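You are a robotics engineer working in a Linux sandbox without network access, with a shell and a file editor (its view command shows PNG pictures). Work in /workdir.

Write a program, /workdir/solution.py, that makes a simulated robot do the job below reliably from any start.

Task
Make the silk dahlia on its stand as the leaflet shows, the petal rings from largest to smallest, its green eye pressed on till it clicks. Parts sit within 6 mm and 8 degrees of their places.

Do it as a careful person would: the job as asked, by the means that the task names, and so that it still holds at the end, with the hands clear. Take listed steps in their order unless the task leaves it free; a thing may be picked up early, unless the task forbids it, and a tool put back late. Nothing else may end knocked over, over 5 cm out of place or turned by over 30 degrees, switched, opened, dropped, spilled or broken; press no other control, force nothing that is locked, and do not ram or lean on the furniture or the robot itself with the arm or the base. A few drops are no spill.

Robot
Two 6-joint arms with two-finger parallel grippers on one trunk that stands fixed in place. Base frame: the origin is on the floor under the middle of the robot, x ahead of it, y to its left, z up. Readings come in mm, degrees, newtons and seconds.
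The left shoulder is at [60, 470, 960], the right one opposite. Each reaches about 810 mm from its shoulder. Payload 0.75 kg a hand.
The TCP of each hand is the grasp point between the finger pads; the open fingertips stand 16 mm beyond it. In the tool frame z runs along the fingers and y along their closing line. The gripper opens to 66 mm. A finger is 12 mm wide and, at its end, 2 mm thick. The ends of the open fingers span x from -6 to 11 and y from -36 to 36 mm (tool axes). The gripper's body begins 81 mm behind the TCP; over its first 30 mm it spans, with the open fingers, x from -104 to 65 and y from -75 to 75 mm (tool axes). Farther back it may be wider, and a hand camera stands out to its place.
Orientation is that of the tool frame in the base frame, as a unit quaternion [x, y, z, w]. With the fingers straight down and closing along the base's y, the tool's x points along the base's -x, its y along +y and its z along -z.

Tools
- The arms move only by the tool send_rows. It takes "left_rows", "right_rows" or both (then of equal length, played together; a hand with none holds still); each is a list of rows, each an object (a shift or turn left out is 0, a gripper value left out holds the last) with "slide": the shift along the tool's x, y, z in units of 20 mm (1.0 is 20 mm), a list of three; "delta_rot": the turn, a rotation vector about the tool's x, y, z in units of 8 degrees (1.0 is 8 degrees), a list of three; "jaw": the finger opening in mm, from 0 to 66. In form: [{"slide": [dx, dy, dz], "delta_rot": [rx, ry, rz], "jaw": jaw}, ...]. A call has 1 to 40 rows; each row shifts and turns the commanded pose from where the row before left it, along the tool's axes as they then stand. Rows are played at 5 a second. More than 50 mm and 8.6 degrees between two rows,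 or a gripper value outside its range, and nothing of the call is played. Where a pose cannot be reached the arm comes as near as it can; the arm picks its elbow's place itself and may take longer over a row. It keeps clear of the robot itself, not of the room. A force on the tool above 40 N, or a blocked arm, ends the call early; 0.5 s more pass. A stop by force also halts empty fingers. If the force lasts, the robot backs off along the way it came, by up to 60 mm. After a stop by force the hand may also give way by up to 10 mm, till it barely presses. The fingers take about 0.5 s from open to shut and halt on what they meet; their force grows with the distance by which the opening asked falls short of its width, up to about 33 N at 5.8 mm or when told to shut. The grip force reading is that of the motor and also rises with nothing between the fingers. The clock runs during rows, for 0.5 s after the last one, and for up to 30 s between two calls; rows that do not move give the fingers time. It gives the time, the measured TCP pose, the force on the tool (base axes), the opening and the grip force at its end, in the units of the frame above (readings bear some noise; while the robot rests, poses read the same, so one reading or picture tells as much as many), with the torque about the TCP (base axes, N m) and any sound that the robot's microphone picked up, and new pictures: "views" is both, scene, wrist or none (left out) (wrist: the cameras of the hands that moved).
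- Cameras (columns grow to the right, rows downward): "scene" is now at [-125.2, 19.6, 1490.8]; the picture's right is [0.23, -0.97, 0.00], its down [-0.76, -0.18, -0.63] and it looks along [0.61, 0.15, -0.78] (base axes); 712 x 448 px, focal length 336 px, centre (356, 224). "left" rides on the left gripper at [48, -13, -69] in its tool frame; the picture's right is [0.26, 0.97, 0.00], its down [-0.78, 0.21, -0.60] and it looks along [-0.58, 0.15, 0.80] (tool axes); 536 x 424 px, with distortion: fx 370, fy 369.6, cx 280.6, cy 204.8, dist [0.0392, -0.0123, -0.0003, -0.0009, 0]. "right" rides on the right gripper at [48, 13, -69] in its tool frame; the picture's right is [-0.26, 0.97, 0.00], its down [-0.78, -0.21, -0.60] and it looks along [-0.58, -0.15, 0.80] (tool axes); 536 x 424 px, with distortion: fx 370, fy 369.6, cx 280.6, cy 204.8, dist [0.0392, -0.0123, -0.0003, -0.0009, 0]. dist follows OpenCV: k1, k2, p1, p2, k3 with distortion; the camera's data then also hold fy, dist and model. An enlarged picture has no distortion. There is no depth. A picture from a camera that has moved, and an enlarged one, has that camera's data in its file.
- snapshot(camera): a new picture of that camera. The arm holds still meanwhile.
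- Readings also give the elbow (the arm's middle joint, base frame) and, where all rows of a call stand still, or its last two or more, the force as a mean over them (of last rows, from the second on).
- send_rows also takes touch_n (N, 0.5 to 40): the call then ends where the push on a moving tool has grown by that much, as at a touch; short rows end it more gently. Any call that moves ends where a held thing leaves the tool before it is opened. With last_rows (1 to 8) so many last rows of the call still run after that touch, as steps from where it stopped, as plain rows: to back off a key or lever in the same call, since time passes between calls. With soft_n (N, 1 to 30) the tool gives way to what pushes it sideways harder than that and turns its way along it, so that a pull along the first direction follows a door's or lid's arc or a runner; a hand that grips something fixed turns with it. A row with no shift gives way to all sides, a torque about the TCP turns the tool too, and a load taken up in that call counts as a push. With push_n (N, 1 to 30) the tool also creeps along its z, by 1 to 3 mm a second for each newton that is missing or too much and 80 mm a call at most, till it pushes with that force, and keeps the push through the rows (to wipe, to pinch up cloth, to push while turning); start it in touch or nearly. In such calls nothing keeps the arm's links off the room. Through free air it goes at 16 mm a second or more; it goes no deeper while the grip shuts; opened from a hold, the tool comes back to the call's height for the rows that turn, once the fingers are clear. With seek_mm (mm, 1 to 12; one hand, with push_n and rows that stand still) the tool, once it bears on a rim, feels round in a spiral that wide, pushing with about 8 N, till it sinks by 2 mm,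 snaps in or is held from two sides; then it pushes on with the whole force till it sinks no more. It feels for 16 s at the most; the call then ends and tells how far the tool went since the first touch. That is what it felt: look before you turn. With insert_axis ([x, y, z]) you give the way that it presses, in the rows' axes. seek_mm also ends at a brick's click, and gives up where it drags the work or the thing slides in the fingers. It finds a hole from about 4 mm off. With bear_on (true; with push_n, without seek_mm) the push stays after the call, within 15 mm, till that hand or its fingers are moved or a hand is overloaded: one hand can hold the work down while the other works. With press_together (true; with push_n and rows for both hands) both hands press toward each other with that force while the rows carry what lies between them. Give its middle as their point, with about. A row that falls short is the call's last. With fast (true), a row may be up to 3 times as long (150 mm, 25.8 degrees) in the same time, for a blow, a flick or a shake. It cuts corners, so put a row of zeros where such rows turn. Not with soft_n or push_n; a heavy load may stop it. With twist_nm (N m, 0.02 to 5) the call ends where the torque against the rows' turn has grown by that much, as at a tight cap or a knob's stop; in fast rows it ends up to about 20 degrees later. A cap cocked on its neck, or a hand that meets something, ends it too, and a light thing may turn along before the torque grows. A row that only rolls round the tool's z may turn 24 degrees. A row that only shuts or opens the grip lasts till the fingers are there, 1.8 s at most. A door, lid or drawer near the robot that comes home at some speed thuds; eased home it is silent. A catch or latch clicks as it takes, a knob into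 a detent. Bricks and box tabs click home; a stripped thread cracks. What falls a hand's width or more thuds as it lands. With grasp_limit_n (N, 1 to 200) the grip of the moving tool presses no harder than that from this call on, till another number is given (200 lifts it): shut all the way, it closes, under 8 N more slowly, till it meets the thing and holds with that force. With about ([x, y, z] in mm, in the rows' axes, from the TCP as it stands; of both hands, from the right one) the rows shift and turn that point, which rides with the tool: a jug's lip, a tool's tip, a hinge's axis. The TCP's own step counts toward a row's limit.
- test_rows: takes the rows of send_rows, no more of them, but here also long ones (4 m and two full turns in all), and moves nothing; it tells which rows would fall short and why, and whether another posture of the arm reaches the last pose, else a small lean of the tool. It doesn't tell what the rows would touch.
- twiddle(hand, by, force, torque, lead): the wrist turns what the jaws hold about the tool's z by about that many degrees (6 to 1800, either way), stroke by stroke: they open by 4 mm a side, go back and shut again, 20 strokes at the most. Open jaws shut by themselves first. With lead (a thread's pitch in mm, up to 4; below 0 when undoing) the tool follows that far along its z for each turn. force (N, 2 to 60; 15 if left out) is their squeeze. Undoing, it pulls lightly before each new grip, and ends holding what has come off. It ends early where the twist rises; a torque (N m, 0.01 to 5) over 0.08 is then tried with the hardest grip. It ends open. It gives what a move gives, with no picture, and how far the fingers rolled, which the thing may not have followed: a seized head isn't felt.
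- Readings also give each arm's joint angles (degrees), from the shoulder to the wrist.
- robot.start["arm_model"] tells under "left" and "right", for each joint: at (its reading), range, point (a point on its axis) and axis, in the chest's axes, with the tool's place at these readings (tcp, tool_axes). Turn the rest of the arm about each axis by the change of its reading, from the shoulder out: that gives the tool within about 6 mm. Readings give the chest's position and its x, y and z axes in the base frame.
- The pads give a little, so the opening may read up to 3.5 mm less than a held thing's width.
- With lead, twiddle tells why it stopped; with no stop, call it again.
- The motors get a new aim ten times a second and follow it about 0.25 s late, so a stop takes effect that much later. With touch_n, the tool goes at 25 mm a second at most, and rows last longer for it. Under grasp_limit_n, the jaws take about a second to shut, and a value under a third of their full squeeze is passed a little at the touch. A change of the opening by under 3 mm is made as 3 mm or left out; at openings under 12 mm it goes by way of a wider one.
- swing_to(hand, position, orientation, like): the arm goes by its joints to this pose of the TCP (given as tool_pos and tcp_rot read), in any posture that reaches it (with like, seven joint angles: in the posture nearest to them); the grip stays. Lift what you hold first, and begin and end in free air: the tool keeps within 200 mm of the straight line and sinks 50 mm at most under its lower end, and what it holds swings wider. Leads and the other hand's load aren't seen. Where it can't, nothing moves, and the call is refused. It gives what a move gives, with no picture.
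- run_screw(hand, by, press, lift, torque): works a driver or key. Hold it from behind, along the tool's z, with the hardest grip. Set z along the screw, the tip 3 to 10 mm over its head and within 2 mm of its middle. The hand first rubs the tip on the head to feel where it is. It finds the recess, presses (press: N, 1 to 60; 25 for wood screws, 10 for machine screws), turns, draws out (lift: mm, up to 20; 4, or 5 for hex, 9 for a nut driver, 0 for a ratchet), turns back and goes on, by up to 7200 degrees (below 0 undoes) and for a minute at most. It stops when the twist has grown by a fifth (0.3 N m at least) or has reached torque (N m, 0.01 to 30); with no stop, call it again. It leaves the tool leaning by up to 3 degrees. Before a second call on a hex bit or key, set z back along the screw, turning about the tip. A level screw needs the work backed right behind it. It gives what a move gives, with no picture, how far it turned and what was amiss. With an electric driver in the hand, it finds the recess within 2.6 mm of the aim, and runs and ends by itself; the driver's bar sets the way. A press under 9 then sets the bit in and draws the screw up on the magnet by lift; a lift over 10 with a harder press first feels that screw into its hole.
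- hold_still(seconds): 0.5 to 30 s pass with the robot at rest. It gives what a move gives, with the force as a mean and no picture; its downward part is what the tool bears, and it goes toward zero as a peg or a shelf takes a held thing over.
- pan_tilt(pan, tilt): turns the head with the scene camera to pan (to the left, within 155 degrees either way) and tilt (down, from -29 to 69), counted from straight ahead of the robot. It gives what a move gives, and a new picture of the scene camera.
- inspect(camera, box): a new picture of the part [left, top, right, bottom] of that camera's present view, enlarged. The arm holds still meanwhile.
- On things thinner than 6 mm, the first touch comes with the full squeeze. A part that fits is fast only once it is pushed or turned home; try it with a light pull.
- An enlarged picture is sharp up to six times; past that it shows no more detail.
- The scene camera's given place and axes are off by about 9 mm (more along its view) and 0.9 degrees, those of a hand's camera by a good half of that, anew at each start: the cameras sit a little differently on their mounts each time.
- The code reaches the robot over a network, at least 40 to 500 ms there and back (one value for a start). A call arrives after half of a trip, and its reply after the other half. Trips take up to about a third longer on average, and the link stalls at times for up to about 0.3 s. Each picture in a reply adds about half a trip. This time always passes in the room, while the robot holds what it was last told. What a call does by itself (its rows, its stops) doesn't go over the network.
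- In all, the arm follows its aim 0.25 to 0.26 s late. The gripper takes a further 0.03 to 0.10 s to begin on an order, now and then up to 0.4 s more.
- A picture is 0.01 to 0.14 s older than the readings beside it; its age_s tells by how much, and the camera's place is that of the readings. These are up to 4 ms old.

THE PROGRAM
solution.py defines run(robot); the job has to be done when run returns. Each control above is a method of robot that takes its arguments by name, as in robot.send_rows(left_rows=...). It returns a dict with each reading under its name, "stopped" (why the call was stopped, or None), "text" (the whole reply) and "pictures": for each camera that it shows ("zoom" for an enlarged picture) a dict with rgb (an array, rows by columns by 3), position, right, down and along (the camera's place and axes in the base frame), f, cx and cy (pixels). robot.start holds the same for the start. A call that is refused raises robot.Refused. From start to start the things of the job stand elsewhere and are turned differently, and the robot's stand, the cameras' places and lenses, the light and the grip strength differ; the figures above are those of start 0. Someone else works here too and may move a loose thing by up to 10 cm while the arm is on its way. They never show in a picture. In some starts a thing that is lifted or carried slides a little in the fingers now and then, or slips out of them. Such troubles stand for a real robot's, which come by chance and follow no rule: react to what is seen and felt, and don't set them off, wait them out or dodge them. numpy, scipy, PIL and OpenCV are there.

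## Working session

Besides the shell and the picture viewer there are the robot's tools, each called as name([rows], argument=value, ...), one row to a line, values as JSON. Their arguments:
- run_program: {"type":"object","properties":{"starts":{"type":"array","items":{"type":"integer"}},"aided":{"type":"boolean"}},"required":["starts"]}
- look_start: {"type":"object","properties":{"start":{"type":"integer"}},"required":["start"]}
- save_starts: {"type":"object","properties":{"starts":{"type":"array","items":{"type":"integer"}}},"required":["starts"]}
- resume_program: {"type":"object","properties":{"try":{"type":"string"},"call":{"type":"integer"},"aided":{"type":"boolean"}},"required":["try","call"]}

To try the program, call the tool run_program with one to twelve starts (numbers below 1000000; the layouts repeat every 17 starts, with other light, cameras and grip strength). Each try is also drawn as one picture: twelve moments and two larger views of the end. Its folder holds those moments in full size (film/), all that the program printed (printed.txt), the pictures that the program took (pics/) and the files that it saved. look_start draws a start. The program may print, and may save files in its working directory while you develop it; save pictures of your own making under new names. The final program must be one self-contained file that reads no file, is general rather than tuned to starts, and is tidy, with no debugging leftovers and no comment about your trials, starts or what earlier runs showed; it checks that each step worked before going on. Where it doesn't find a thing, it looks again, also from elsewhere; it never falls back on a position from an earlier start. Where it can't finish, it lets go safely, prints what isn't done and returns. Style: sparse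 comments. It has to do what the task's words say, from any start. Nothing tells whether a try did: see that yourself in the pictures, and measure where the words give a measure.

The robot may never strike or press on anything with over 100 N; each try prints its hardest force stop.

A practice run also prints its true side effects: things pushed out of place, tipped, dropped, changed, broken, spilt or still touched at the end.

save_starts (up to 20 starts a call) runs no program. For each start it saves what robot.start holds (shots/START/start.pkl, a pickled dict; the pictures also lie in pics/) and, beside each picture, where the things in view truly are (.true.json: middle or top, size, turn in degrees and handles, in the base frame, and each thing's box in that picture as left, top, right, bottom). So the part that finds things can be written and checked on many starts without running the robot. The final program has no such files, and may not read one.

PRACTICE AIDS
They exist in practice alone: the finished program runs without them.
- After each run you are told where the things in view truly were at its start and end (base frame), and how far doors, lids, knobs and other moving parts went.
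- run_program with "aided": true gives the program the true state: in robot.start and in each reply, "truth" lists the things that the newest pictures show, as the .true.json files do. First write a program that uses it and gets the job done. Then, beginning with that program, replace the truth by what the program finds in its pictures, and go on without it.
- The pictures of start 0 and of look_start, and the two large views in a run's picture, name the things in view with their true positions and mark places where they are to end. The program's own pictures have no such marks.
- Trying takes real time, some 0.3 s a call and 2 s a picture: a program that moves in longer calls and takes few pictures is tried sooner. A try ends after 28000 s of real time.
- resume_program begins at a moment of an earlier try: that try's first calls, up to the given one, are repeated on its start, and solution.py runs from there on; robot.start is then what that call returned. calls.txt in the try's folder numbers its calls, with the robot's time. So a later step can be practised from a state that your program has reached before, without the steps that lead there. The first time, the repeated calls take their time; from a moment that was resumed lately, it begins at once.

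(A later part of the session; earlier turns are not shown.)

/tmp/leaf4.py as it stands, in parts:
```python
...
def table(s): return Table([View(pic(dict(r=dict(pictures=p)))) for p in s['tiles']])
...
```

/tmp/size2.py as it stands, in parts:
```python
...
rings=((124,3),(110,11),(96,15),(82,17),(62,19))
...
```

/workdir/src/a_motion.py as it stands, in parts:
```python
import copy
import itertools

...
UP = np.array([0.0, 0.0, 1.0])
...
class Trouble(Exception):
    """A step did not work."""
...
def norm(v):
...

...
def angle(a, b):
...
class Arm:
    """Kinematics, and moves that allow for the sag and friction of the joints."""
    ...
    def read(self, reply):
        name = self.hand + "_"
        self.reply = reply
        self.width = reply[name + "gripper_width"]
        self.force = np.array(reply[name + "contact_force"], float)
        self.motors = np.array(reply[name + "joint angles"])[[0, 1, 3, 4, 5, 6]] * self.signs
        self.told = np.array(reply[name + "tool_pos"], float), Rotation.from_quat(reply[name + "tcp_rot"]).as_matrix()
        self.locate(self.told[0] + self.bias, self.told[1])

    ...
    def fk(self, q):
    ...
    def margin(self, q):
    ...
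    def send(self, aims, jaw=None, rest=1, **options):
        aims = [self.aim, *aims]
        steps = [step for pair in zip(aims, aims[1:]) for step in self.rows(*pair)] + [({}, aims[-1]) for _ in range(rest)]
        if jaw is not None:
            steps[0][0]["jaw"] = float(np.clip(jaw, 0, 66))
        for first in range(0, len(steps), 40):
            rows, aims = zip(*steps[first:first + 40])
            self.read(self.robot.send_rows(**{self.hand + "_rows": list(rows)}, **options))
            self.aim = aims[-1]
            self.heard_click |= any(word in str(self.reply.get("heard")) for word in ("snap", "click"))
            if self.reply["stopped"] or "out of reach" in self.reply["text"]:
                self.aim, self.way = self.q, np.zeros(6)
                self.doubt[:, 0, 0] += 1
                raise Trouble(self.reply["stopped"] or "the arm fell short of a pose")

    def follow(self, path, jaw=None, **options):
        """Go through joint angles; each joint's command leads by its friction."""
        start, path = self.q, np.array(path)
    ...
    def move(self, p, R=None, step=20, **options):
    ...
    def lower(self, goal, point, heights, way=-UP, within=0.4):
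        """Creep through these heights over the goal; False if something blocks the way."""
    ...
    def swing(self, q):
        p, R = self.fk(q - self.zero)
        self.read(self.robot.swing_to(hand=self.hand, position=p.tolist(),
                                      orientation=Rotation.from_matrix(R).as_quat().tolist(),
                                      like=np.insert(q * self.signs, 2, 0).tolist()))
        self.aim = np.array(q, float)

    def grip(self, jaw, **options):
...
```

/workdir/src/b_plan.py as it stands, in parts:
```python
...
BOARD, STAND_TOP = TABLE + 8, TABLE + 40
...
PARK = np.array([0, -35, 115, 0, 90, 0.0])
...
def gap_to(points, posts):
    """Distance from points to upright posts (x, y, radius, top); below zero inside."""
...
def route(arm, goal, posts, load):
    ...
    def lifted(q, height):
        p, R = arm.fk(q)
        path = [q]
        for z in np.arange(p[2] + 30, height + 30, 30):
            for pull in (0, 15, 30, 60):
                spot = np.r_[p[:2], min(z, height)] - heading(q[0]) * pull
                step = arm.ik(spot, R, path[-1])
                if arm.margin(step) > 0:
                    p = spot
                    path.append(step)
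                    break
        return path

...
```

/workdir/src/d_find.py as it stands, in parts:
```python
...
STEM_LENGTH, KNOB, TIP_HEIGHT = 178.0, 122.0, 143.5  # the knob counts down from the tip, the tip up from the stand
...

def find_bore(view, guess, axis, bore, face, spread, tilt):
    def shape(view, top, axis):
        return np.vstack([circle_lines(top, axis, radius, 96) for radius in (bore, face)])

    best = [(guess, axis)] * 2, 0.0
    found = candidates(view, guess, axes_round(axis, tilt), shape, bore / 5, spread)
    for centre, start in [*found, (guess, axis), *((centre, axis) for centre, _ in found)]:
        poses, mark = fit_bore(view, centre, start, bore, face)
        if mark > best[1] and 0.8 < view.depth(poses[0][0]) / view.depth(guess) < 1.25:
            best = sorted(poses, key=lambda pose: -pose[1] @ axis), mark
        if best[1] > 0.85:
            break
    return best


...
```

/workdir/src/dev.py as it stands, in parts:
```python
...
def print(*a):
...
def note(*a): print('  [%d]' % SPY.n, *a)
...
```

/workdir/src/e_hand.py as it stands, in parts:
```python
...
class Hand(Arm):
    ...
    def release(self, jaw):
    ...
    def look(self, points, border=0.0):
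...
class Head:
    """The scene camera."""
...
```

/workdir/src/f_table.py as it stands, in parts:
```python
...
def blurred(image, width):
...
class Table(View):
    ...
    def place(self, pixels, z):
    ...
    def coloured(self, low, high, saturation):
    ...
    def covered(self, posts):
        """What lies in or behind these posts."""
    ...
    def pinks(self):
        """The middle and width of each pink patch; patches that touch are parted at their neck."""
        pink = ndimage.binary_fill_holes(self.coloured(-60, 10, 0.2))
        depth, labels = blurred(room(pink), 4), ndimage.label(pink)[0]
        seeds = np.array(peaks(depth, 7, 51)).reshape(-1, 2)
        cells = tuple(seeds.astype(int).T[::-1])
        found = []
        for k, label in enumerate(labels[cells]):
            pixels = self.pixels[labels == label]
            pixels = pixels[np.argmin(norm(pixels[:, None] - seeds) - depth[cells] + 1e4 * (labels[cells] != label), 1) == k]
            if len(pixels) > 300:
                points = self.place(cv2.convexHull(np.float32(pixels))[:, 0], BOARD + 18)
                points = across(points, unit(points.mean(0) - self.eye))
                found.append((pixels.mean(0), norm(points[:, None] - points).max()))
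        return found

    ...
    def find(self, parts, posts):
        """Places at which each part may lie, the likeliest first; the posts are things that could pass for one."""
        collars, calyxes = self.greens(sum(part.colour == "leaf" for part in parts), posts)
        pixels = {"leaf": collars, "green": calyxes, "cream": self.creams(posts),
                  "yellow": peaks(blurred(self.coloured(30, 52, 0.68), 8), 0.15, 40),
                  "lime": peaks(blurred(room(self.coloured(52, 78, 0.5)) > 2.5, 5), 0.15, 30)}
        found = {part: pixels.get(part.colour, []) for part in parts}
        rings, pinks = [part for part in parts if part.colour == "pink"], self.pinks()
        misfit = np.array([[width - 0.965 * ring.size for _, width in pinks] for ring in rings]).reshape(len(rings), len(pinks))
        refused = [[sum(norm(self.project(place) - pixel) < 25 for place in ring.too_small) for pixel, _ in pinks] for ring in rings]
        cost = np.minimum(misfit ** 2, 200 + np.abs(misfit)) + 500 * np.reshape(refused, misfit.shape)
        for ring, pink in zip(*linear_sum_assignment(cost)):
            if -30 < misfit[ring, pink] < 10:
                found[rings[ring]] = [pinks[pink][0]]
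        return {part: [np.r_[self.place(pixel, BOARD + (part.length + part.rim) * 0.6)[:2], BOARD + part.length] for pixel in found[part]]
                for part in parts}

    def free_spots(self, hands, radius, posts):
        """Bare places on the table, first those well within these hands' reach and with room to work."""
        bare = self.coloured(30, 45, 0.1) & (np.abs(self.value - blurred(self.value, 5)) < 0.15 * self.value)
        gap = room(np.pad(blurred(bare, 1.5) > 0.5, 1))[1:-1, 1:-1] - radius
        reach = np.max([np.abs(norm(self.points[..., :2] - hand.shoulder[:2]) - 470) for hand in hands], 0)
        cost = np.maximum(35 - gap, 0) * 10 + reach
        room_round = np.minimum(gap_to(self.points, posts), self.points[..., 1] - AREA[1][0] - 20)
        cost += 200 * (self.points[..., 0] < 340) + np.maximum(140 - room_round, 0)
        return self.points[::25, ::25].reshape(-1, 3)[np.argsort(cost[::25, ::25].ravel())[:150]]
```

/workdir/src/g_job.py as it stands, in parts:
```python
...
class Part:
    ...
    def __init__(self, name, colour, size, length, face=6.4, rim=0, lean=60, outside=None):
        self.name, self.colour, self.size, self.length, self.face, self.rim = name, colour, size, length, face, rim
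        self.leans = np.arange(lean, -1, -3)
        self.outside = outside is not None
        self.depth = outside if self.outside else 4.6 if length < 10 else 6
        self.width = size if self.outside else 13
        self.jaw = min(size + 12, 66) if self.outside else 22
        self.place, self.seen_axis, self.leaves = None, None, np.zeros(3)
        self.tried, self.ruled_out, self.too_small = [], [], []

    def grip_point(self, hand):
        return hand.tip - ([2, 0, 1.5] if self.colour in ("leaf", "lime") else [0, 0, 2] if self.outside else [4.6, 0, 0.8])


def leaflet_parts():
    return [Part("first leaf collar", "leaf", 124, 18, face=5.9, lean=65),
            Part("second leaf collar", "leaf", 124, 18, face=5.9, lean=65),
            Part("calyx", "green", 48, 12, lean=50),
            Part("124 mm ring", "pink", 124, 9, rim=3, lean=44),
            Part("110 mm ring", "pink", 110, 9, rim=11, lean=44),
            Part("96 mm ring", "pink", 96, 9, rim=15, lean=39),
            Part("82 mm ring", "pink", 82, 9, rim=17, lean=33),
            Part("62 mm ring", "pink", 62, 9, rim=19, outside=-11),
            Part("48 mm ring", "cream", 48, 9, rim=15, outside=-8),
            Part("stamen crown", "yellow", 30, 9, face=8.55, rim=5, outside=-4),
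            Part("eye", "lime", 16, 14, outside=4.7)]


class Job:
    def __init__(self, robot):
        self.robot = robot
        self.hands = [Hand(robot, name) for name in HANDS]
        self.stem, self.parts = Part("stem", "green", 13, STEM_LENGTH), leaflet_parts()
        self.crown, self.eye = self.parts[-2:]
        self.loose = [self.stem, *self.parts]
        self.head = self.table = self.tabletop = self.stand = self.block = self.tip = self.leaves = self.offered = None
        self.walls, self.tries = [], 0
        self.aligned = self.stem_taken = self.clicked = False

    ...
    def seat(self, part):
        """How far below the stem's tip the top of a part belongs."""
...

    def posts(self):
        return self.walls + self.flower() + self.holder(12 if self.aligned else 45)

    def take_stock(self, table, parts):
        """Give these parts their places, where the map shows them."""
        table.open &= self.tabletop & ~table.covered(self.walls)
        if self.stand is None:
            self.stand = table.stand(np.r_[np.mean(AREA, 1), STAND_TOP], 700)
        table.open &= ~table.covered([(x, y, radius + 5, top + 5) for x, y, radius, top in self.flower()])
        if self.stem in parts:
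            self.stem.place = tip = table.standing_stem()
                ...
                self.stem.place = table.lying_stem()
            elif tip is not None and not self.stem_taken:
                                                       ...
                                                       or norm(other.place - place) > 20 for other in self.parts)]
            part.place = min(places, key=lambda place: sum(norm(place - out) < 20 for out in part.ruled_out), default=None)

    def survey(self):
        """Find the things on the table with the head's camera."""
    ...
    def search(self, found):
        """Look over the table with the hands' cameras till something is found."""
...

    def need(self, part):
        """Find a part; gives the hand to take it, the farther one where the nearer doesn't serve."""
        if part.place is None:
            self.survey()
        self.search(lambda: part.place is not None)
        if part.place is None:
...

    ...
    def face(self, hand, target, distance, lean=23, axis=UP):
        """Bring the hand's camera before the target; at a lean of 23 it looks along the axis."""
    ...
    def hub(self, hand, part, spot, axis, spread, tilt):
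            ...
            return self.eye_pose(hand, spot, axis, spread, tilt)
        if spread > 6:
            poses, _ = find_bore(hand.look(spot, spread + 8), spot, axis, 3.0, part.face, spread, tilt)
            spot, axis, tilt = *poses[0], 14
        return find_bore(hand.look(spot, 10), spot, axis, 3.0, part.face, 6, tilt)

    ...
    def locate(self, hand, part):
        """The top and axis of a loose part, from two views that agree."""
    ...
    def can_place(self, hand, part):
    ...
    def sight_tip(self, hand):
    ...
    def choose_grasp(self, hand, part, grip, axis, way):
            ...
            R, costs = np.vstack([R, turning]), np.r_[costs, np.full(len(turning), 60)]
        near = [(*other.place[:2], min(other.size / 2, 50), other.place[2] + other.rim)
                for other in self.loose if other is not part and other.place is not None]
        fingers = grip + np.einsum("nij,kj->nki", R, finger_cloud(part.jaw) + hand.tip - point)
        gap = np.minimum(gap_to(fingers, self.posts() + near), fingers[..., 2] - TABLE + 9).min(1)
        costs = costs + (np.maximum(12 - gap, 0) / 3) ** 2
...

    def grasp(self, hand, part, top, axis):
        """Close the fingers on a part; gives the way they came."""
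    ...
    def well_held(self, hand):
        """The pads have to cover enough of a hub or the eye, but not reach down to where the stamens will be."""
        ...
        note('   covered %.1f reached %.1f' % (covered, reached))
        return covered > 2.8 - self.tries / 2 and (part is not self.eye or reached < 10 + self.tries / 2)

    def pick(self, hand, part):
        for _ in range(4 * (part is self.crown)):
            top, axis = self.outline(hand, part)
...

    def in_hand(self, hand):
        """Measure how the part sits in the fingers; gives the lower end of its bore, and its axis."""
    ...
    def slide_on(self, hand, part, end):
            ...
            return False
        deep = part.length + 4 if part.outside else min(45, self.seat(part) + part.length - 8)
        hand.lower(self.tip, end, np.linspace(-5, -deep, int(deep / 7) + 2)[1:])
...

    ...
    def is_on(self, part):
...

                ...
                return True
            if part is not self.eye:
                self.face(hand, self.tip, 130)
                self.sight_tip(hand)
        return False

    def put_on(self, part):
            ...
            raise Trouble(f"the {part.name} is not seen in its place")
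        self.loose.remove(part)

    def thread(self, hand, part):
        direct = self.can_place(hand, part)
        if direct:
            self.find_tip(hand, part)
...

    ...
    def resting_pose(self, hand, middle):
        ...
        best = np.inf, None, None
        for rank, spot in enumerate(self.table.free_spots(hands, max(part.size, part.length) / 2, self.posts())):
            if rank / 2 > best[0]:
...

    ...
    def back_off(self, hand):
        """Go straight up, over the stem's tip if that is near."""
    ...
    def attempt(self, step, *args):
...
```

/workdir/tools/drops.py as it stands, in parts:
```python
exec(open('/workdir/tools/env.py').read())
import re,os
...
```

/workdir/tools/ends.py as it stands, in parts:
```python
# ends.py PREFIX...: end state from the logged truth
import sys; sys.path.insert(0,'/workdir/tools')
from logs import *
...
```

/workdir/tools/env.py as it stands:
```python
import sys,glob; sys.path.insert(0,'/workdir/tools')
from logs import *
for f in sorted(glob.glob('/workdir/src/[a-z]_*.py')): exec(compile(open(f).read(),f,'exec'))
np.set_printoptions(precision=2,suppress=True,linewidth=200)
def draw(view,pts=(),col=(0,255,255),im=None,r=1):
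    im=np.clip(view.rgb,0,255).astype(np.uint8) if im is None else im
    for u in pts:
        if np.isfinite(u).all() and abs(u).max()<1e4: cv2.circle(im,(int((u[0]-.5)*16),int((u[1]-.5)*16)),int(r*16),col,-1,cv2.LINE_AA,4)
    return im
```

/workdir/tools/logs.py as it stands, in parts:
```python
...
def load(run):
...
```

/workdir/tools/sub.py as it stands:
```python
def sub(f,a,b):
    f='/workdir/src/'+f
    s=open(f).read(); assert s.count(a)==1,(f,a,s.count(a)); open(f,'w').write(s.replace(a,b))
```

View /tmp/m.png

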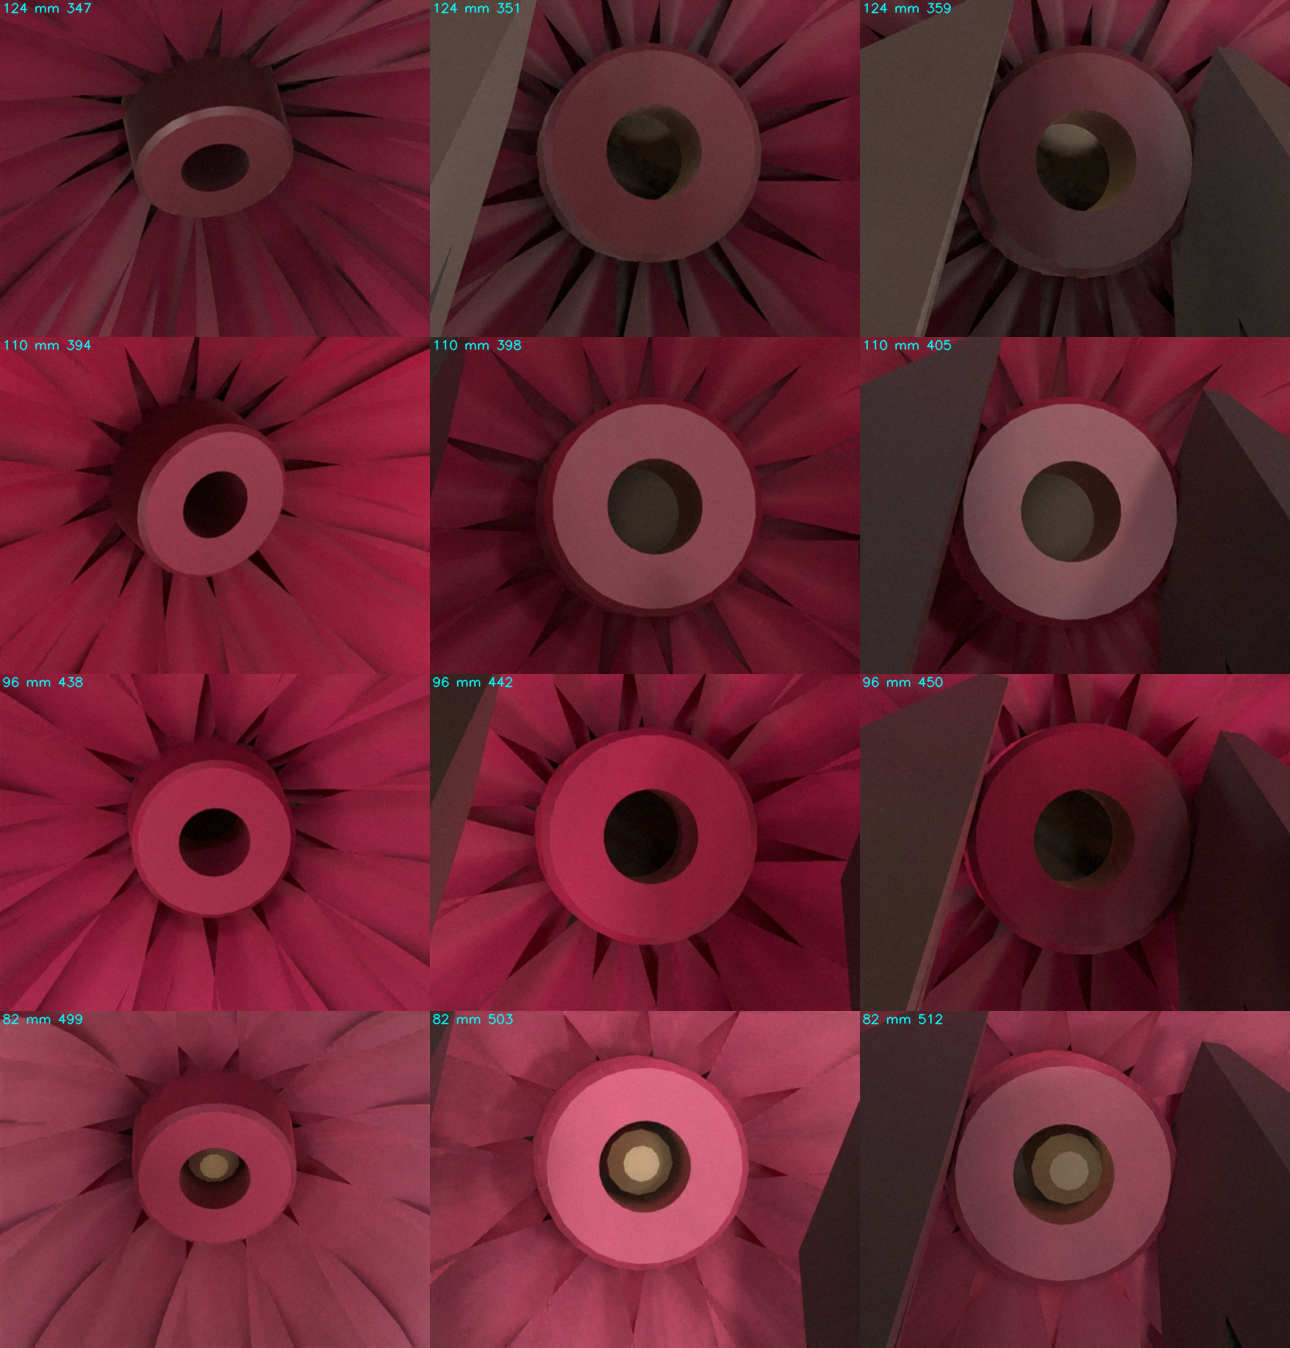

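```bash
cd /workdir; cat > /tmp/e3.py <<'EOF'
import sys; sys.path.insert(0,'/workdir/tools')
from sub import sub
sub('a_motion.py','''        self.told = np.array(''','''        self.overstretched = self.motors[2] < self.crook - 2
        self.told = np.array(''')
sub('a_motion.py','''                raise Trouble(self.reply["stopped"] or "the arm fell short of a pose")
''','''                raise Trouble(self.reply["stopped"] or "the arm fell short of a pose")
        if self.overstretched:
            self.swing(self.aim)
''')
sub('a_motion.py','''        self.aim = np.array(q, float)
''','''        self.aim, self.way = np.array(q, float), np.zeros(6)
''')
sub('b_plan.py','''                if arm.margin(step) > 0:
''','''                if arm.margin(step) > 0 and step[2] > min(q[2], 22):
''')
sub('f_table.py','''        bare = self.coloured(30, 45, 0.1) & (np.abs(self.value - blurred(self.value, 5)) < 0.15 * self.value)
''','''        light = blurred(self.rgb[..., 1], 5)
        bare = (self.coloured(30, 64, 0.08) | self.open & (light > 0.95 * light.max())) & ~self.covered(things)
        bare &= (np.abs(self.rgb[..., 1] - light) < 0.15 * light) & (light > 0.75 * ndimage.grey_closing(light, (1, 331)))
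''')
sub('f_table.py','''    def free_spots(self, hands, radius, posts):''','''    def free_spots(self, hands, radius, things, posts):''')
sub('f_table.py','''        cost = np.maximum(35 - gap, 0) * 10 + reach
''','''        cost = np.maximum(35 - gap, 0) * 10 + reach + 10 * np.maximum(reach - 190, 0)
''')
sub('g_job.py','''self.table.free_spots(hands, max(part.size, part.length) / 2, self.posts())''','''self.table.free_spots(hands, max(part.size, part.length) / 2, self.others(part), self.posts())''')
sub('g_job.py','''        near = [(*other.place[:2], min(other.size / 2, 50), other.place[2] + other.rim)
                for other in self.loose if other is not part and other.place is not None]
''','')
sub('g_job.py','''gap_to(fingers, self.posts() + near)''','''gap_to(fingers, self.posts() + self.others(part))''')
sub('g_job.py','''    def posts(self):
''','''    def others(self, part):
        """The other loose parts, as posts."""
        return [(*other.place[:2], min(other.size / 2, 50), other.place[2] + other.rim)
                for other in self.parts if other in self.loose and other is not part and other.place is not None]

    def posts(self):
''')
EOF
python3 /tmp/e3.py; cat tools/test2.py | head -40; cat > tools/test4.py <<'EOF'

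def _work(self):
    for hand in self.hands: hand.swing(PARK)
    self.head = Head(self.robot); self.survey()
    # elbow past straight
    hand = self.hands[1]
    q = np.array([20, 35, 21, 0, 100, 0.]); hand.swing(q)
    p, R = hand.fk(q)
    try:
        hand.read(self.robot.swing_to(hand='right', position=p.tolist(), orientation=Rotation.from_matrix(R).as_quat().tolist(), like=[20, 44, 0, 2, 0, 109, 0]))
        note('flipped', hand.reply['right_joint angles'], hand.p, hand.overstretched); hand.aim = hand.q
        hand.grip(None); note('back', hand.reply['right_joint angles'], hand.p, hand.overstretched)
    except self.robot.Refused as e: note('refused', e)
    hand.swing(PARK)
    for hand in self.hands: self.attempt(self.calibrate, hand)
    self.attempt(self.align)
    self.tip = self.stand + UP * TIP_HEIGHT
    for part in self.parts[2:7]:
        hand = self.need(part)
        for jaw, depth in ((22, 8), (18, 8), (18, 6.3)):
            part.jaw, part.depth, part.tried = jaw, depth + 2 * (part.length > 10), []
            print('==', part.name, jaw, depth)
            try:
                top, axis = self.locate(hand, part)
                way = self.grasp(hand, part, top, axis)
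                hand.move(hand.p + UP * 25, step=8, rest=2); self.in_hand(hand); self.well_held(hand)
                hand.lower(top, hand.held[0], [15, 8, 4, 1, 0])
                hand.release(22); part.place = top
            except Trouble as e:
                note('TROUBLE', e); hand.release(22); part.place = top
            self.back_off(hand)
Job.work = _work
EOF
./build.sh tools/test4.py
```

```text
_plant = Job.plant_stem
def plant_stem(self, hand):
    if not getattr(self, 'dropped', 0):
        self.dropped = 1
        rng = np.random.default_rng(int(abs(self.stand[0] * 100)))
        end = self.stem_in_hand(hand)
        spot = self.stand + [rng.uniform(-90, 30), -rng.uniform(70, 130), 20]
        R = self.stance(hand, [spot], end, leanings(UP, [44])[0])
        R = turn(rng.normal(0, 3, 3)) @ R
        self.go(hand, hand.ik(spot - R @ end, R), rest=2)
        note('TEST drop stem'); hand.grip(30); hand.grip(0)
    return _plant(self, hand)
Job.plant_stem = plant_stem
def try_pick(self, part):
    hand = self.need(part); self.pick(hand, part); return hand
def work(self):
    for hand in self.hands:
        hand.swing(PARK)
    self.head = Head(self.robot)
    self.survey()
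    for hand in self.hands:
        self.attempt(self.calibrate, hand)
    self.attempt(self.align)
    try: self.attempt(self.set_stem)
    except Trouble as e: note('TEST stem failed', e); self.tip = self.stand + UP * TIP_HEIGHT
    for goal in (90, 140, None):
        hand = self.attempt(self.try_pick, self.crown)
        note('TEST picked', hand.held)
        if goal is None: break
        top, axis = hand.held
        spot = self.table.free_spots([hand], 40, self.posts())[0] + UP * (16 if goal == 90 else 75)
        R = leanings(UP, np.arange(-100, 101, 4))[0]
        R = self.stance(hand, [spot], top, R, np.abs(angle(R @ axis, UP) - goal))
        note('TEST tumble', angle(R @ axis, UP))
        self.go(hand, hand.ik(spot + UP * 40 - R @ top, R)); hand.move(spot - R @ top, R, 8)
        hand.release(50); self.back_off(hand); self.survey()
Job.work = work; Job.try_pick = try_pick
```

run_program(starts=[122,124], aided=true)

```text
start 122: the program ran to its end; ended at 823 s after 553 calls; force stops 0; side effects: none; picture: runs/052_start122/film.png
truly, at the start (base frame, mm): flower stand middle [493.0, 19.0, 760.0], turned -158.0 degrees; dahlia stem middle [552.0, -358.0, 837.0], turned -90.0 degrees; dahlia leaf collar middle [331.0, -362.0, 757.0], turned -92.0 degrees; dahlia leaf collar middle [609.0, -172.0, 757.0], turned 76.0 degrees; dahlia calyx middle [495.0, -223.0, 754.0], turned -100.0 degrees; petal ring middle [528.0, 413.0, 753.0], turned 37.0 degrees; petal ring middle [399.0, 179.0, 758.0], turned 96.0 degrees; petal ring middle [328.0, 416.0, 759.0], turned 157.0 degrees; petal ring middle [550.0, 214.0, 761.0], turned -90.0 degrees; petal ring middle [317.0, -190.0, 762.0], turned -174.0 degrees; petal ring middle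 [626.0, -332.0, 754.0], turned -90.0 degrees; stamen crown middle [555.0, -305.0, 755.0], turned 24.0 degrees; flower eye middle [477.0, -354.0, 755.0], turned -81.0 degrees; dahlia trimmings board middle [465.0, -280.0, 757.0], turned -90.0 degrees; dahlia parts board middle [465.0, 290.0, 747.0], turned -90.0 degrees
truly, at the end (base frame, mm): flower stand middle [493.0, 19.0, 760.0], turned -158.0 degrees; dahlia stem middle [552.0, -358.0, 837.0], turned -90.0 degrees; dahlia leaf collar middle [331.0, -362.0, 757.0], turned -92.0 degrees; dahlia leaf collar middle [609.0, -172.0, 757.0], turned 76.0 degrees; dahlia calyx middle [492.0, -220.0, 754.0], turned -89.0 degrees; petal ring middle [523.0, 413.0, 753.0], turned 38.0 degrees; petal ring middle [398.0, 177.0, 758.0], turned 97.0 degrees; petal ring middle [325.0, 416.0, 759.0], turned 158.0 degrees; petal ring middle [549.0, 214.0, 761.0], turned -85.0 degrees; petal ring middle [317.0, -190.0, 762.0], turned -174.0 degrees; petal ring middle [626.0, -332.0, 754.0], turned -90.0 degrees; stamen crown middle [555.0, -305.0, 755.0], turned 24.0 degrees; flower eye middle [477.0, -354.0, 755.0], turned -82.0 degrees; dahlia trimmings board middle [465.0, -280.0, 757.0], turned -90.0 degrees; dahlia parts board middle [464.0, 290.0, 747.0], turned -90.0 degrees

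start 124: the program ran to its end; ended at 835 s after 564 calls; force stops 0; side effects: none; picture: runs/052_start124/film.png
truly, at the start (base frame, mm): flower stand middle [405.0, -38.0, 760.0], turned -141.0 degrees; dahlia stem middle [558.0, -400.0, 837.0], turned -89.0 degrees; dahlia leaf collar middle [516.0, -283.0, 757.0], turned -89.0 degrees; dahlia leaf collar middle [583.0, -281.0, 757.0], turned -89.0 degrees; dahlia calyx middle [447.0, -244.0, 754.0], turned -89.0 degrees; petal ring middle [580.0, 367.0, 754.0], turned 178.0 degrees; petal ring middle [378.0, 138.0, 758.0], turned 118.0 degrees; petal ring middle [408.0, 365.0, 760.0], turned 174.0 degrees; petal ring middle [559.0, 180.0, 761.0], turned -61.0 degrees; petal ring middle [305.0, -257.0, 756.0], turned 18.0 degrees; petal ring middle [366.0, -424.0, 760.0], turned -12.0 degrees; stamen crown middle [465.0, -462.0, 747.0], turned -39.0 degrees; flower eye middle [514.0, -370.0, 755.0], turned 52.0 degrees; dahlia trimmings board middle [469.0, -324.0, 757.0], turned -89.0 degrees; dahlia parts board middle [448.0, 256.0, 747.0], turned -88.0 degrees
truly, at the end (base frame, mm): flower stand middle [405.0, -38.0, 760.0], turned -141.0 degrees; dahlia stem middle [558.0, -400.0, 837.0], turned -89.0 degrees; dahlia leaf collar middle [516.0, -283.0, 757.0], turned -89.0 degrees; dahlia leaf collar middle [583.0, -281.0, 757.0], turned -89.0 degrees; dahlia calyx middle [446.0, -245.0, 754.0], turned -74.0 degrees; petal ring middle [579.0, 368.0, 754.0], turned 176.0 degrees; petal ring middle [379.0, 138.0, 758.0], turned 117.0 degrees; petal ring middle [407.0, 364.0, 760.0], turned 175.0 degrees; petal ring middle [559.0, 178.0, 761.0], turned -56.0 degrees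; petal ring middle [305.0, -257.0, 756.0], turned 18.0 degrees; petal ring middle [366.0, -424.0, 760.0], turned -12.0 degrees; stamen crown middle [465.0, -462.0, 747.0], turned -39.0 degrees; flower eye middle [514.0, -370.0, 755.0], turned 52.0 degrees; dahlia trimmings board middle [469.0, -324.0, 757.0], turned -89.0 degrees; dahlia parts board middle [448.0, 255.0, 747.0], turned -88.0 degrees
```

```bash
cd /workdir; cat > tools/deep.py <<'EOF'
import sys,re
for f in sys.argv[1:]:
    print(f)
    for l in open(f+'/notes.txt'):
        l=l.rstrip()
        if re.search('flipped|back|refused|TROUBLE|Trace|Error',l): print('\n',l[:170],end='')
        elif l.startswith('==') and '[' not in l: print('\n',l[3:].ljust(20),end='')
        elif m:=re.search(r'\] at (.*)',l): print(re.sub(' +',' ',m.group(1)),end=' ')
        elif m:=re.search(r'covered (\S+) reached (\S+)',l): print('| c',m.group(1),'r',m.group(2),end=' ')
        elif m:=re.search(r'in hand.*turned (\S+) lean.*mark \S+ (\S+)',l): print('t',m.group(1),'w',m.group(2),end=' ')
    print()
EOF
python3 tools/deep.py runs/052*
```

```text
runs/052_start122

   [13] flipped [20.0, 36.5, 0.0, 19.8, -0.1, 101.1, 0.1] [ 579.51 -281.37 1147.76] False
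   [14] back [20.0, 36.5, 0.0, 19.8, -0.1, 101.1, 0.1] [ 579.51 -281.27 1147.86] False
 calyx 22 8          [ 0.67 -0.62 -0.9 ] up 1.1 [-4.9 -5. 7.5] tilt 0 lean 38 t 0.3 w 12.8 | c 7.1 r 8.6 t 0.0 w 12.8 | c 7.1 r 8.7 
 calyx 18 8          [ 0.58 0.04 -0.34] up 0.6 [-3.9 -3.4 5.7] tilt 0 lean 38 t 0.3 w 12.6 | c 8.0 r 10.0 t 0.0 w 12.6 | c 8.0 r 10.0 
 calyx 18 6.3        [-0.06 -0.45 0.39] up -0.3 [-3.4 -4.7 1. ] tilt 0 lean 38 t 0.1 w 12.6 | c 8.2 r 10.0 t 0.0 w 12.4 | c 8.2 r 10.0 
 124 mm ring 22 8    [ 1.87 0. -0.82] up 1.8 [-4.4 2.4 7.7] tilt 16 lean 38 t 0.3 w 12.9 | c 5.9 r 6.7 t 0.0 w 12.9 | c 6.0 r 6.8 
 124 mm ring 18 8    [ 1.34 0.63 -0.79] up 1.5 [-6.9 3.1 7.6] tilt 16 lean 38 t 0.5 w 12.9 | c 5.5 r 6.7 t 0.0 w 12.9 | c 5.6 r 6.8 
 124 mm ring 18 6.3  [-0.62 0.55 -0.63] up 0.1 [-3. 0.1 2. ] tilt 17 lean 38 t 9.0 w 12.8 | c 5.9 r 6.8 t 1.0 w 12.8 | c 6.0 r 6.9 
 110 mm ring 22 8    [ 1.12 0.38 -1.29] up 1.7 [-4.5 5.3 7.7] tilt 0 lean 38 t 0.3 w 12.6 | c 4.8 r 6.1 t 0.0 w 12.2 | c 4.8 r 6.1 
 110 mm ring 18 8    [ 1.52 0.58 -1.18] up 1.9 [-5. 4.5 6.7] tilt 0 lean 38 t 0.5 w 12.4 | c 5.4 r 6.5 t 0.0 w 12.4 | c 5.4 r 6.5 
 110 mm ring 18 6.3  [ 0.31 0.6 -0.41] up 0.5 [-3.2 2.9 3. ] tilt 0 lean 38 t 0.2 w 12.6 | c 5.2 r 6.6 t 0.0 w 12.2 | c 5.2 r 6.5 
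 96 mm ring 22 8     [ 1.14 0.75 -1.59] up 2.0 [-3.6 3.1 10. ] tilt 28 lean 33 t 0.6 w 12.8 | c 5.3 r 6.5 t 0.0 w 12.8 | c 5.6 r 6.8 
 96 mm ring 18 8     [ 1.36 -0.1 -1.45] up 2.0 [-2.3 0.6 7.3] tilt 29 lean 33 t 8.0 w 12.9 | c 6.2 r 6.6 t 1.0 w 12.9 | c 6.8 r 7.3 
 96 mm ring 18 6.3   [ 0.2 0.37 -0.18] up 0.3 [-2.2 0.6 5.7] tilt 29 lean 33 t 0.1 w 13.3 | c 5.4 r 6.5 t 0.0 w 13.3 | c 5.6 r 6.7 
 82 mm ring 22 8     [ 1.61 0.24 -1.51] up 2.1 [-7.7 3.7 7. ] tilt 0 lean 27 t 0.0 w 13.3 | c 5.4 r 5.8 t 0.0 w 13.3 | c 5.4 r 5.8 
 82 mm ring 18 8     [ 1.37 0.16 -1.85] up 2.3 [-5.3 2.5 9. ] tilt 0 lean 27 t 0.4 w 13.3 | c 5.6 r 6.3 t 0.0 w 13.3 | c 5.6 r 6.3 
 82 mm ring 18 6.3   [ 1.05 -0.23 -0.05] up 0.5 [-3.6 2.8 1.5] tilt 0 lean 27 t 0.1 w 13.3 | c 5.8 r 6.2 t 0.0 w 13.3 | c 5.7 r 6.1 
runs/052_start124

   [15] flipped [20.0, 34.7, 0.0, 23.0, -0.1, 99.4, 0.0] [ 578.09 -281.88 1148.61] False
   [16] back [20.0, 34.7, 0.0, 23.0, -0.1, 99.4, 0.0] [ 578.09 -281.88 1148.51] False
 calyx 22 8          [ 0.46 -1.31 -1.07] up 1.1 [-2.1 -0.2 7.5] tilt 0 lean 38 t 0.2 w 12.5 | c 8.1 r 9.8 t 0.0 w 12.5 | c 8.1 r 9.8 
 calyx 18 8          [ 1.02 -0.52 0.04] up 0.6 [-1.6 -1.9 4.2] tilt 0 lean 38 t 0.1 w 12.3 | c 8.1 r 9.5 t 0.0 w 12.3 | c 8.1 r 9.5 
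 calyx 18 6.3        [ 0.58 -0.12 -0.27] up 0.6 [-2.5 -1.6 1.9] tilt 0 lean 38 t 0.0 w 12.3 | c 7.1 r 9.1 t 0.0 w 12.3 | c 7.2 r 9.2 
 124 mm ring 22 8    [ 1.11 -0.38 -0.97] up 1.4 [-8.4 0.7 8. ] tilt 0 lean 38 t 0.0 w 13.2 | c 5.8 r 6.9 t 0.0 w 13.2 | c 5.7 r 6.8 
 124 mm ring 18 8    [ 0.47 -0.35 -1.11] up 1.2 [-9.6 0.6 7.2] tilt 0 lean 38 t 0.0 w 13.0 | c 4.3 r 5.9 t 0.0 w 13.0 | c 4.2 r 5.9 
 124 mm ring 18 6.3  [0.46 0.6 0.44] up -0.1 [-3.3 0.4 2.6] tilt 0 lean 38 t 0.4 w 13.2 | c 6.0 r 6.9 t 0.0 w 13.2 | c 6.0 r 6.8 
 110 mm ring 22 8    [ 0.85 -0.85 -1.53] up 1.7 [-1. 1.3 7.3] tilt 0 lean 38 t 0.0 w 13.0 | c 5.2 r 6.4 t 0.0 w 13.0 | c 5.2 r 6.4 
 110 mm ring 18 8    [ 1.26 0.02 -1.35] up 1.8 [-3.5 4.5 6.7] tilt 0 lean 38 t 0.1 w 13.2 | c 5.3 r 6.7 t 0.0 w 13.2 | c 5.3 r 6.7 
 110 mm ring 18 6.3  [-0.03 -0.66 -0.18] up 0.1 [-3.2 2.1 3.6] tilt 0 lean 38 t 0.0 w 13.2 | c 5.3 r 6.6 t 0.0 w 13.2 | c 5.4 r 6.7 
 96 mm ring 22 8     [ 1.01 0.26 -1.91] up 2.2 [-3.7 1.7 7.4] tilt 0 lean 33 t 0.0 w 13.0 | c 5.6 r 6.5 t 0.0 w 13.0 | c 5.7 r 6.6 
 96 mm ring 18 8     [ 1.73 -0.53 -0.51] up 1.4 [-4.2 0.4 8.8] tilt 0 lean 33 t 0.1 w 12.8 | c 6.5 r 6.6 t 0.0 w 12.8 | c 6.6 r 6.7 
 96 mm ring 18 6.3   [0.49 0.45 0.21] up 0.1 [-3.6 1.2 1.6] tilt 0 lean 33 t 0.3 w 13.0 | c 6.1 r 6.7 t 0.0 w 13.0 | c 6.1 r 6.8 
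 82 mm ring 22 8     [ 0.42 0.27 -1.89] up 1.9 [-6. 4.4 7. ] tilt 0 lean 27 t 0.3 w 13.2 | c 5.4 r 6.3 t 0.0 w 13.2 | c 5.4 r 6.4 
 82 mm ring 18 8     [ 1.39 0.22 -1.32] up 1.8 [-6.4 3.9 7.7] tilt 0 lean 27 t 0.2 w 13.2 | c 5.1 r 5.7 t 0.0 w 13.2 | c 5.1 r 5.7 
 82 mm ring 18 6.3   [0.25 0.88 0.14] up -0.0 [1.7 0. 2. ] tilt 0 lean 27 t 0.7 w 13.2 | c 6.2 r 6.8 t 0.5 w 13.2 | c 6.2 r 6.8 
```

```bash
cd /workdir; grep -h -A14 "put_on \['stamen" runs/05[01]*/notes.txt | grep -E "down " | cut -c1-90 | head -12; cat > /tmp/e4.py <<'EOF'
import sys; sys.path.insert(0,'/workdir/tools')
from sub import sub
sub('g_job.py','''outside if self.outside else 4.6 if length < 10 else 6''','''outside if self.outside else 6.1 if length < 10 else 7.7''')
sub('g_job.py','''rim=5, outside=-4)''','''rim=5, outside=-1)''')
sub('g_job.py','''deep = part.length + 4 if part.outside else''','''deep = part.length + (1 if part is self.crown else 4) if part.outside else''')
sub('g_job.py','''return covered > 2.8 - self.tries / 2 and (part is not self.eye or reached < 10 + self.tries / 2)''',
'''return covered > 2.8 - self.tries / 2 and (reached < 10 + self.tries / 2 if part is self.eye else reached > 5.3 - self.tries / 2)''')
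# overlap
sub('f_table.py','''        """The middle and width of each pink patch; patches that touch are parted at their neck."""''','''        """The middle, width and thickest place of each pink patch; patches that touch are parted at their neck."""''')
sub('f_table.py','''norm(points[:, None] - points).max()))''','''norm(points[:, None] - points).max(), seeds[k]))''')
sub('f_table.py','''for _, width in pinks]''','''for _, width, _ in pinks]''')
sub('f_table.py','''for pixel, _ in pinks] for''','''for pixel, _, _ in pinks] for''')
sub('f_table.py','''            if -30 < misfit[ring, pink] < 10:
                found[rings[ring]] = [pinks[pink][0]]
''','''            if misfit[ring, pink] > -30:
                middle, _, thickest = pinks[pink]
                found[rings[ring]] = [middle if misfit[ring, pink] < 10 else thickest]
''')
# in the flower
sub('d_find.py','''def find_bore(view, guess, axis, bore, face, spread, tilt):''','''def find_bore(view, guess, axis, bore, face, spread, tilt, posts=()):''')
sub('d_find.py','''        if mark > best[1] and 0.8 < view.depth(poses[0][0]) / view.depth(guess) < 1.25:''',
'''        if mark > best[1] and 0.8 < view.depth(poses[0][0]) / view.depth(guess) < 1.25 and gap_to(poses[0][0], posts) > 0:''')
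sub('g_job.py','''        if spread > 6:
            poses, _ = find_bore(hand.look(spot, spread + 8), spot, axis, 3.0, part.face, spread, tilt)
''','''        if spread > 6:
            stem = [] if self.tip is None else [(*self.tip[:2], 6, self.tip[2])]
            poses, _ = find_bore(hand.look(spot, spread + 8), spot, axis, 3.0, part.face, spread, tilt, stem)
''')
sub('g_job.py','''    def need(self, part):
        """Find a part; gives the hand to take it, the farther one where the nearer doesn't serve."""
        if part.place is None:
            self.survey()
''','''    def search_flower(self, part):
        """Look for a part that has fallen into the flower; gives the hand to take it out."""
        for hand in self.hands[::1 if self.tries % 2 else -1]:
            part.place = self.tip - UP * (self.seat(part) - 12)
            try:
                part.place, axis = self.locate(hand, part)
            except Trouble:
                continue
            note('NOTE in flower', part.place - self.tip, axis)
            facing = sorted(self.hands, key=lambda hand: angle(axis, hand.shoulder - part.place))
            return facing[self.tries % 3 == 0]
        part.place = None

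    def need(self, part):
        """Find a part; gives the hand to take it, the farther one where the nearer doesn't serve."""
        if part.place is None:
            self.survey()
        if part is self.offered and (part.place is None or part.doubts(part.place)):
            hand = self.search_flower(part)
            if hand:
                return hand
''')
sub('g_job.py','''            part.place = min(places, key=lambda place: sum(norm(place - out) < 20 for out in part.ruled_out), default=None)''',
'''            part.place = min(places, key=part.doubts, default=None)''')
sub('g_job.py','''    def grip_point(self, hand):''','''    def doubts(self, place):
        return sum(norm(place - out) < 20 for out in self.ruled_out)

    def grip_point(self, hand):''')
sub('g_job.py','''        for _ in range(4 * (part is self.crown)):''','''        for _ in range(4 * (part is self.crown and part.place[2] < STAND_TOP)):''')
sub('g_job.py','''        self.offered = None
        if part.colour == "pink" and part.size > 62 and''','''        if top[2] < STAND_TOP:
            self.offered = None
        if not self.offered and part.colour == "pink" and part.size > 62 and''')
sub('g_job.py','''        direct = self.can_place(hand, part)
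''','''        direct = self.can_place(hand, part) and part.place[2] < STAND_TOP
''')
sub('g_job.py','''            if part is not self.eye:
                self.face(hand, self.tip, 130)
                self.sight_tip(hand)
''','''            if part is not self.eye:
                with contextlib.suppress(Trouble):
                    self.face(hand, self.tip, 130)
                    self.sight_tip(hand)
''')
sub('a_motion.py','import copy\n','import contextlib\nimport copy\n')
sub('g_job.py','''        self.loose.remove(part)
''','''        self.loose.remove(part)
        self.offered = None
''')
EOF
python3 /tmp/e4.py; cat > solution.py <<'EOF'
def run(robot):
    s=robot.start
    print(s['right_joint angles'], s['right_tool_pos'])
    r=robot.swing_to(hand='right',position=s['right_tool_pos'],orientation=s['right_tcp_rot'],like=[66,55,0,21,-41,106,-97])
    print(r['right_joint angles'], r['right_tool_pos'], r['t']-s['t'])
EOF
```

```text
  [674] down [  0.02   0.02 -11.12] [3.2 1.2 0.5] share 0.96
  [691] down [ -0.54   0.77 -11.26] [0.5 2.  1.9] share 0.95
  [744] down [  1.65   0.24 -11.92] [2.6 2.  1.4] share 0.93
  [650] down [  0.32   0.23 -11.06] [0.4 5.5 1.2] share 0.94
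  [705] down [ -0.36   0.29 -12.53] [1.2 0.5 2.2] share 0.93
  [684] down [ -0.3    0.34 -13.58] [1.2 1.2 2.6] share 0.94
  [692] down [  0.     0.08 -12.4 ] [-0.7 -1.6  0.6] share 0.93
  [652] down [  0.46   0.46 -14.83] [1. 1. 2.] share 0.85
  [660] down [ -0.98   0.29 -14.36] [3.3 1.8 1.3] share 0.94
```

resume_program(try="051_start120", call=236)

```text
start 120: the program ran to its end; ended at 415 s after 1 calls; force stops 0; side effects: none; picture: runs/053_start120/film.png
truly, at the start (base frame, mm): flower stand middle [397.0, -22.0, 760.0], turned 150.0 degrees; dahlia stem middle [570.0, -413.0, 837.0], turned -90.0 degrees; dahlia leaf collar middle [532.0, -295.0, 757.0], turned -90.0 degrees; dahlia leaf collar middle [599.0, -295.0, 757.0], turned -90.0 degrees; dahlia calyx middle [464.0, -254.0, 754.0], turned -90.0 degrees; petal ring middle [564.0, 324.0, 754.0], turned -108.0 degrees; petal ring middle [366.0, 146.0, 758.0], turned -164.0 degrees; petal ring middle [299.0, 351.0, 757.0], turned -160.0 degrees; petal ring middle [561.0, 175.0, 761.0], turned -135.0 degrees; petal ring middle [349.0, -265.0, 762.0], turned 27.0 degrees; petal ring middle [418.0, -447.0, 760.0], turned 105.0 degrees; stamen crown middle [523.0, -434.0, 755.0], turned 156.0 degrees; flower eye middle [593.0, -478.0, 747.0], turned -56.0 degrees; dahlia parts board middle [452.0, 232.0, 747.0], turned -93.0 degrees; dahlia trimmings board middle [483.0, -334.0, 757.0], turned -90.0 degrees; dahlia leaflet middle [753.0, -85.0, 873.0], turned -89.0 degrees
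truly, at the end (base frame, mm): flower stand middle [397.0, -22.0, 760.0], turned 150.0 degrees; dahlia stem middle [398.0, -22.0, 835.0], turned -60.0 degrees; dahlia leaf collar middle [398.0, -22.0, 811.0], turned 45.0 degrees; dahlia leaf collar middle [599.0, -295.0, 757.0], turned -90.0 degrees; dahlia calyx middle [464.0, -254.0, 754.0], turned -90.0 degrees; petal ring middle [564.0, 324.0, 754.0], turned -108.0 degrees; petal ring middle [366.0, 146.0, 758.0], turned -164.0 degrees; petal ring middle [299.0, 351.0, 757.0], turned -160.0 degrees; petal ring middle [561.0, 175.0, 761.0], turned -135.0 degrees; petal ring middle [349.0, -265.0, 762.0], turned 27.0 degrees; stamen crown middle [523.0, -434.0, 755.0], turned 156.0 degrees; dahlia parts board middle [452.0, 232.0, 747.0], turned -93.0 degrees; dahlia leaflet middle [753.0, -85.0, 873.0], turned -89.0 degrees; dahlia trimmings board middle [483.0, -334.0, 757.0], turned -90.0 degrees
[66.2, 64.3, 0.0, 1.3, -41.1, 114.9, -97.0] [390.2, -15.3, 1000.8]
[66.2, 65.1, 0.0, 2.8, -40.8, 114.6, -96.5] [390.2, -14.6, 986.6] 1.2000000000000455
```

```bash
cd /workdir; cat > solution.py <<'EOF'
def run(robot):
    s=robot.start
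    x,y,z=s['right_tool_pos']
    r=robot.swing_to(hand='right',position=[x-8,y-18,z+20],orientation=s['right_tcp_rot'],like=[66,43,0,41,-41,98,-97])
    print(r['right_joint angles'], r['right_tool_pos'], r['t']-s['t'])
EOF
```

```text
(no output)
```

resume_program(try="051_start120", call=236)

```text
start 120: the program ran to its end; ended at 415 s after 1 calls; force stops 0; side effects: none; picture: runs/054_start120/film.png
truly, at the start (base frame, mm): flower stand middle [397.0, -22.0, 760.0], turned 150.0 degrees; dahlia stem middle [570.0, -413.0, 837.0], turned -90.0 degrees; dahlia leaf collar middle [532.0, -295.0, 757.0], turned -90.0 degrees; dahlia leaf collar middle [599.0, -295.0, 757.0], turned -90.0 degrees; dahlia calyx middle [464.0, -254.0, 754.0], turned -90.0 degrees; petal ring middle [564.0, 324.0, 754.0], turned -108.0 degrees; petal ring middle [366.0, 146.0, 758.0], turned -164.0 degrees; petal ring middle [299.0, 351.0, 757.0], turned -160.0 degrees; petal ring middle [561.0, 175.0, 761.0], turned -135.0 degrees; petal ring middle [349.0, -265.0, 762.0], turned 27.0 degrees; petal ring middle [418.0, -447.0, 760.0], turned 105.0 degrees; stamen crown middle [523.0, -434.0, 755.0], turned 156.0 degrees; flower eye middle [593.0, -478.0, 747.0], turned -56.0 degrees; dahlia parts board middle [452.0, 232.0, 747.0], turned -93.0 degrees; dahlia trimmings board middle [483.0, -334.0, 757.0], turned -90.0 degrees; dahlia leaflet middle [753.0, -85.0, 873.0], turned -89.0 degrees
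truly, at the end (base frame, mm): flower stand middle [397.0, -22.0, 760.0], turned 150.0 degrees; dahlia stem middle [398.0, -22.0, 835.0], turned -60.0 degrees; dahlia leaf collar middle [398.0, -22.0, 811.0], turned 45.0 degrees; dahlia leaf collar middle [599.0, -295.0, 757.0], turned -90.0 degrees; dahlia calyx middle [464.0, -254.0, 754.0], turned -90.0 degrees; petal ring middle [564.0, 324.0, 754.0], turned -108.0 degrees; petal ring middle [366.0, 146.0, 758.0], turned -164.0 degrees; petal ring middle [299.0, 351.0, 757.0], turned -160.0 degrees; petal ring middle [561.0, 175.0, 761.0], turned -135.0 degrees; petal ring middle [349.0, -265.0, 762.0], turned 27.0 degrees; stamen crown middle [523.0, -434.0, 755.0], turned 156.0 degrees; dahlia parts board middle [452.0, 232.0, 747.0], turned -93.0 degrees; dahlia leaflet middle [753.0, -85.0, 873.0], turned -89.0 degrees; dahlia trimmings board middle [483.0, -334.0, 757.0], turned -90.0 degrees
[66.1, 64.3, 0.0, 1.4, -41.4, 118.3, -98.5] [384.0, -25.8, 1000.9] 0.9000000000000341
```

```bash
cd /workdir; python3 - <<'EOF'
exec(open('/workdir/tools/env.py').read())
s,L=load('runs/051_start120')
class R: start=s
a=Arm(R,'right')
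out=[]
for q in ([66,30,55,-41,100,-97],[66,-5,85,-20,95,-97]):
    q=np.array(q,float); p,M=a.fk(q); out.append((p.round(1).tolist(),Rotation.from_matrix(M).as_quat().round(5).tolist(),np.insert(q,2,0).tolist()))
open('solution.py','w').write(f'''def run(robot):
    for p,o,l in {out}:
        r=robot.swing_to(hand='right',position=p,orientation=o,like=l)
        print(p,l,r['right_joint angles'], r['right_tool_pos'], r['t'], r['text'][-400:].replace(chr(10),' ')[:200])
''')
EOF
```

```text
(no output)
```

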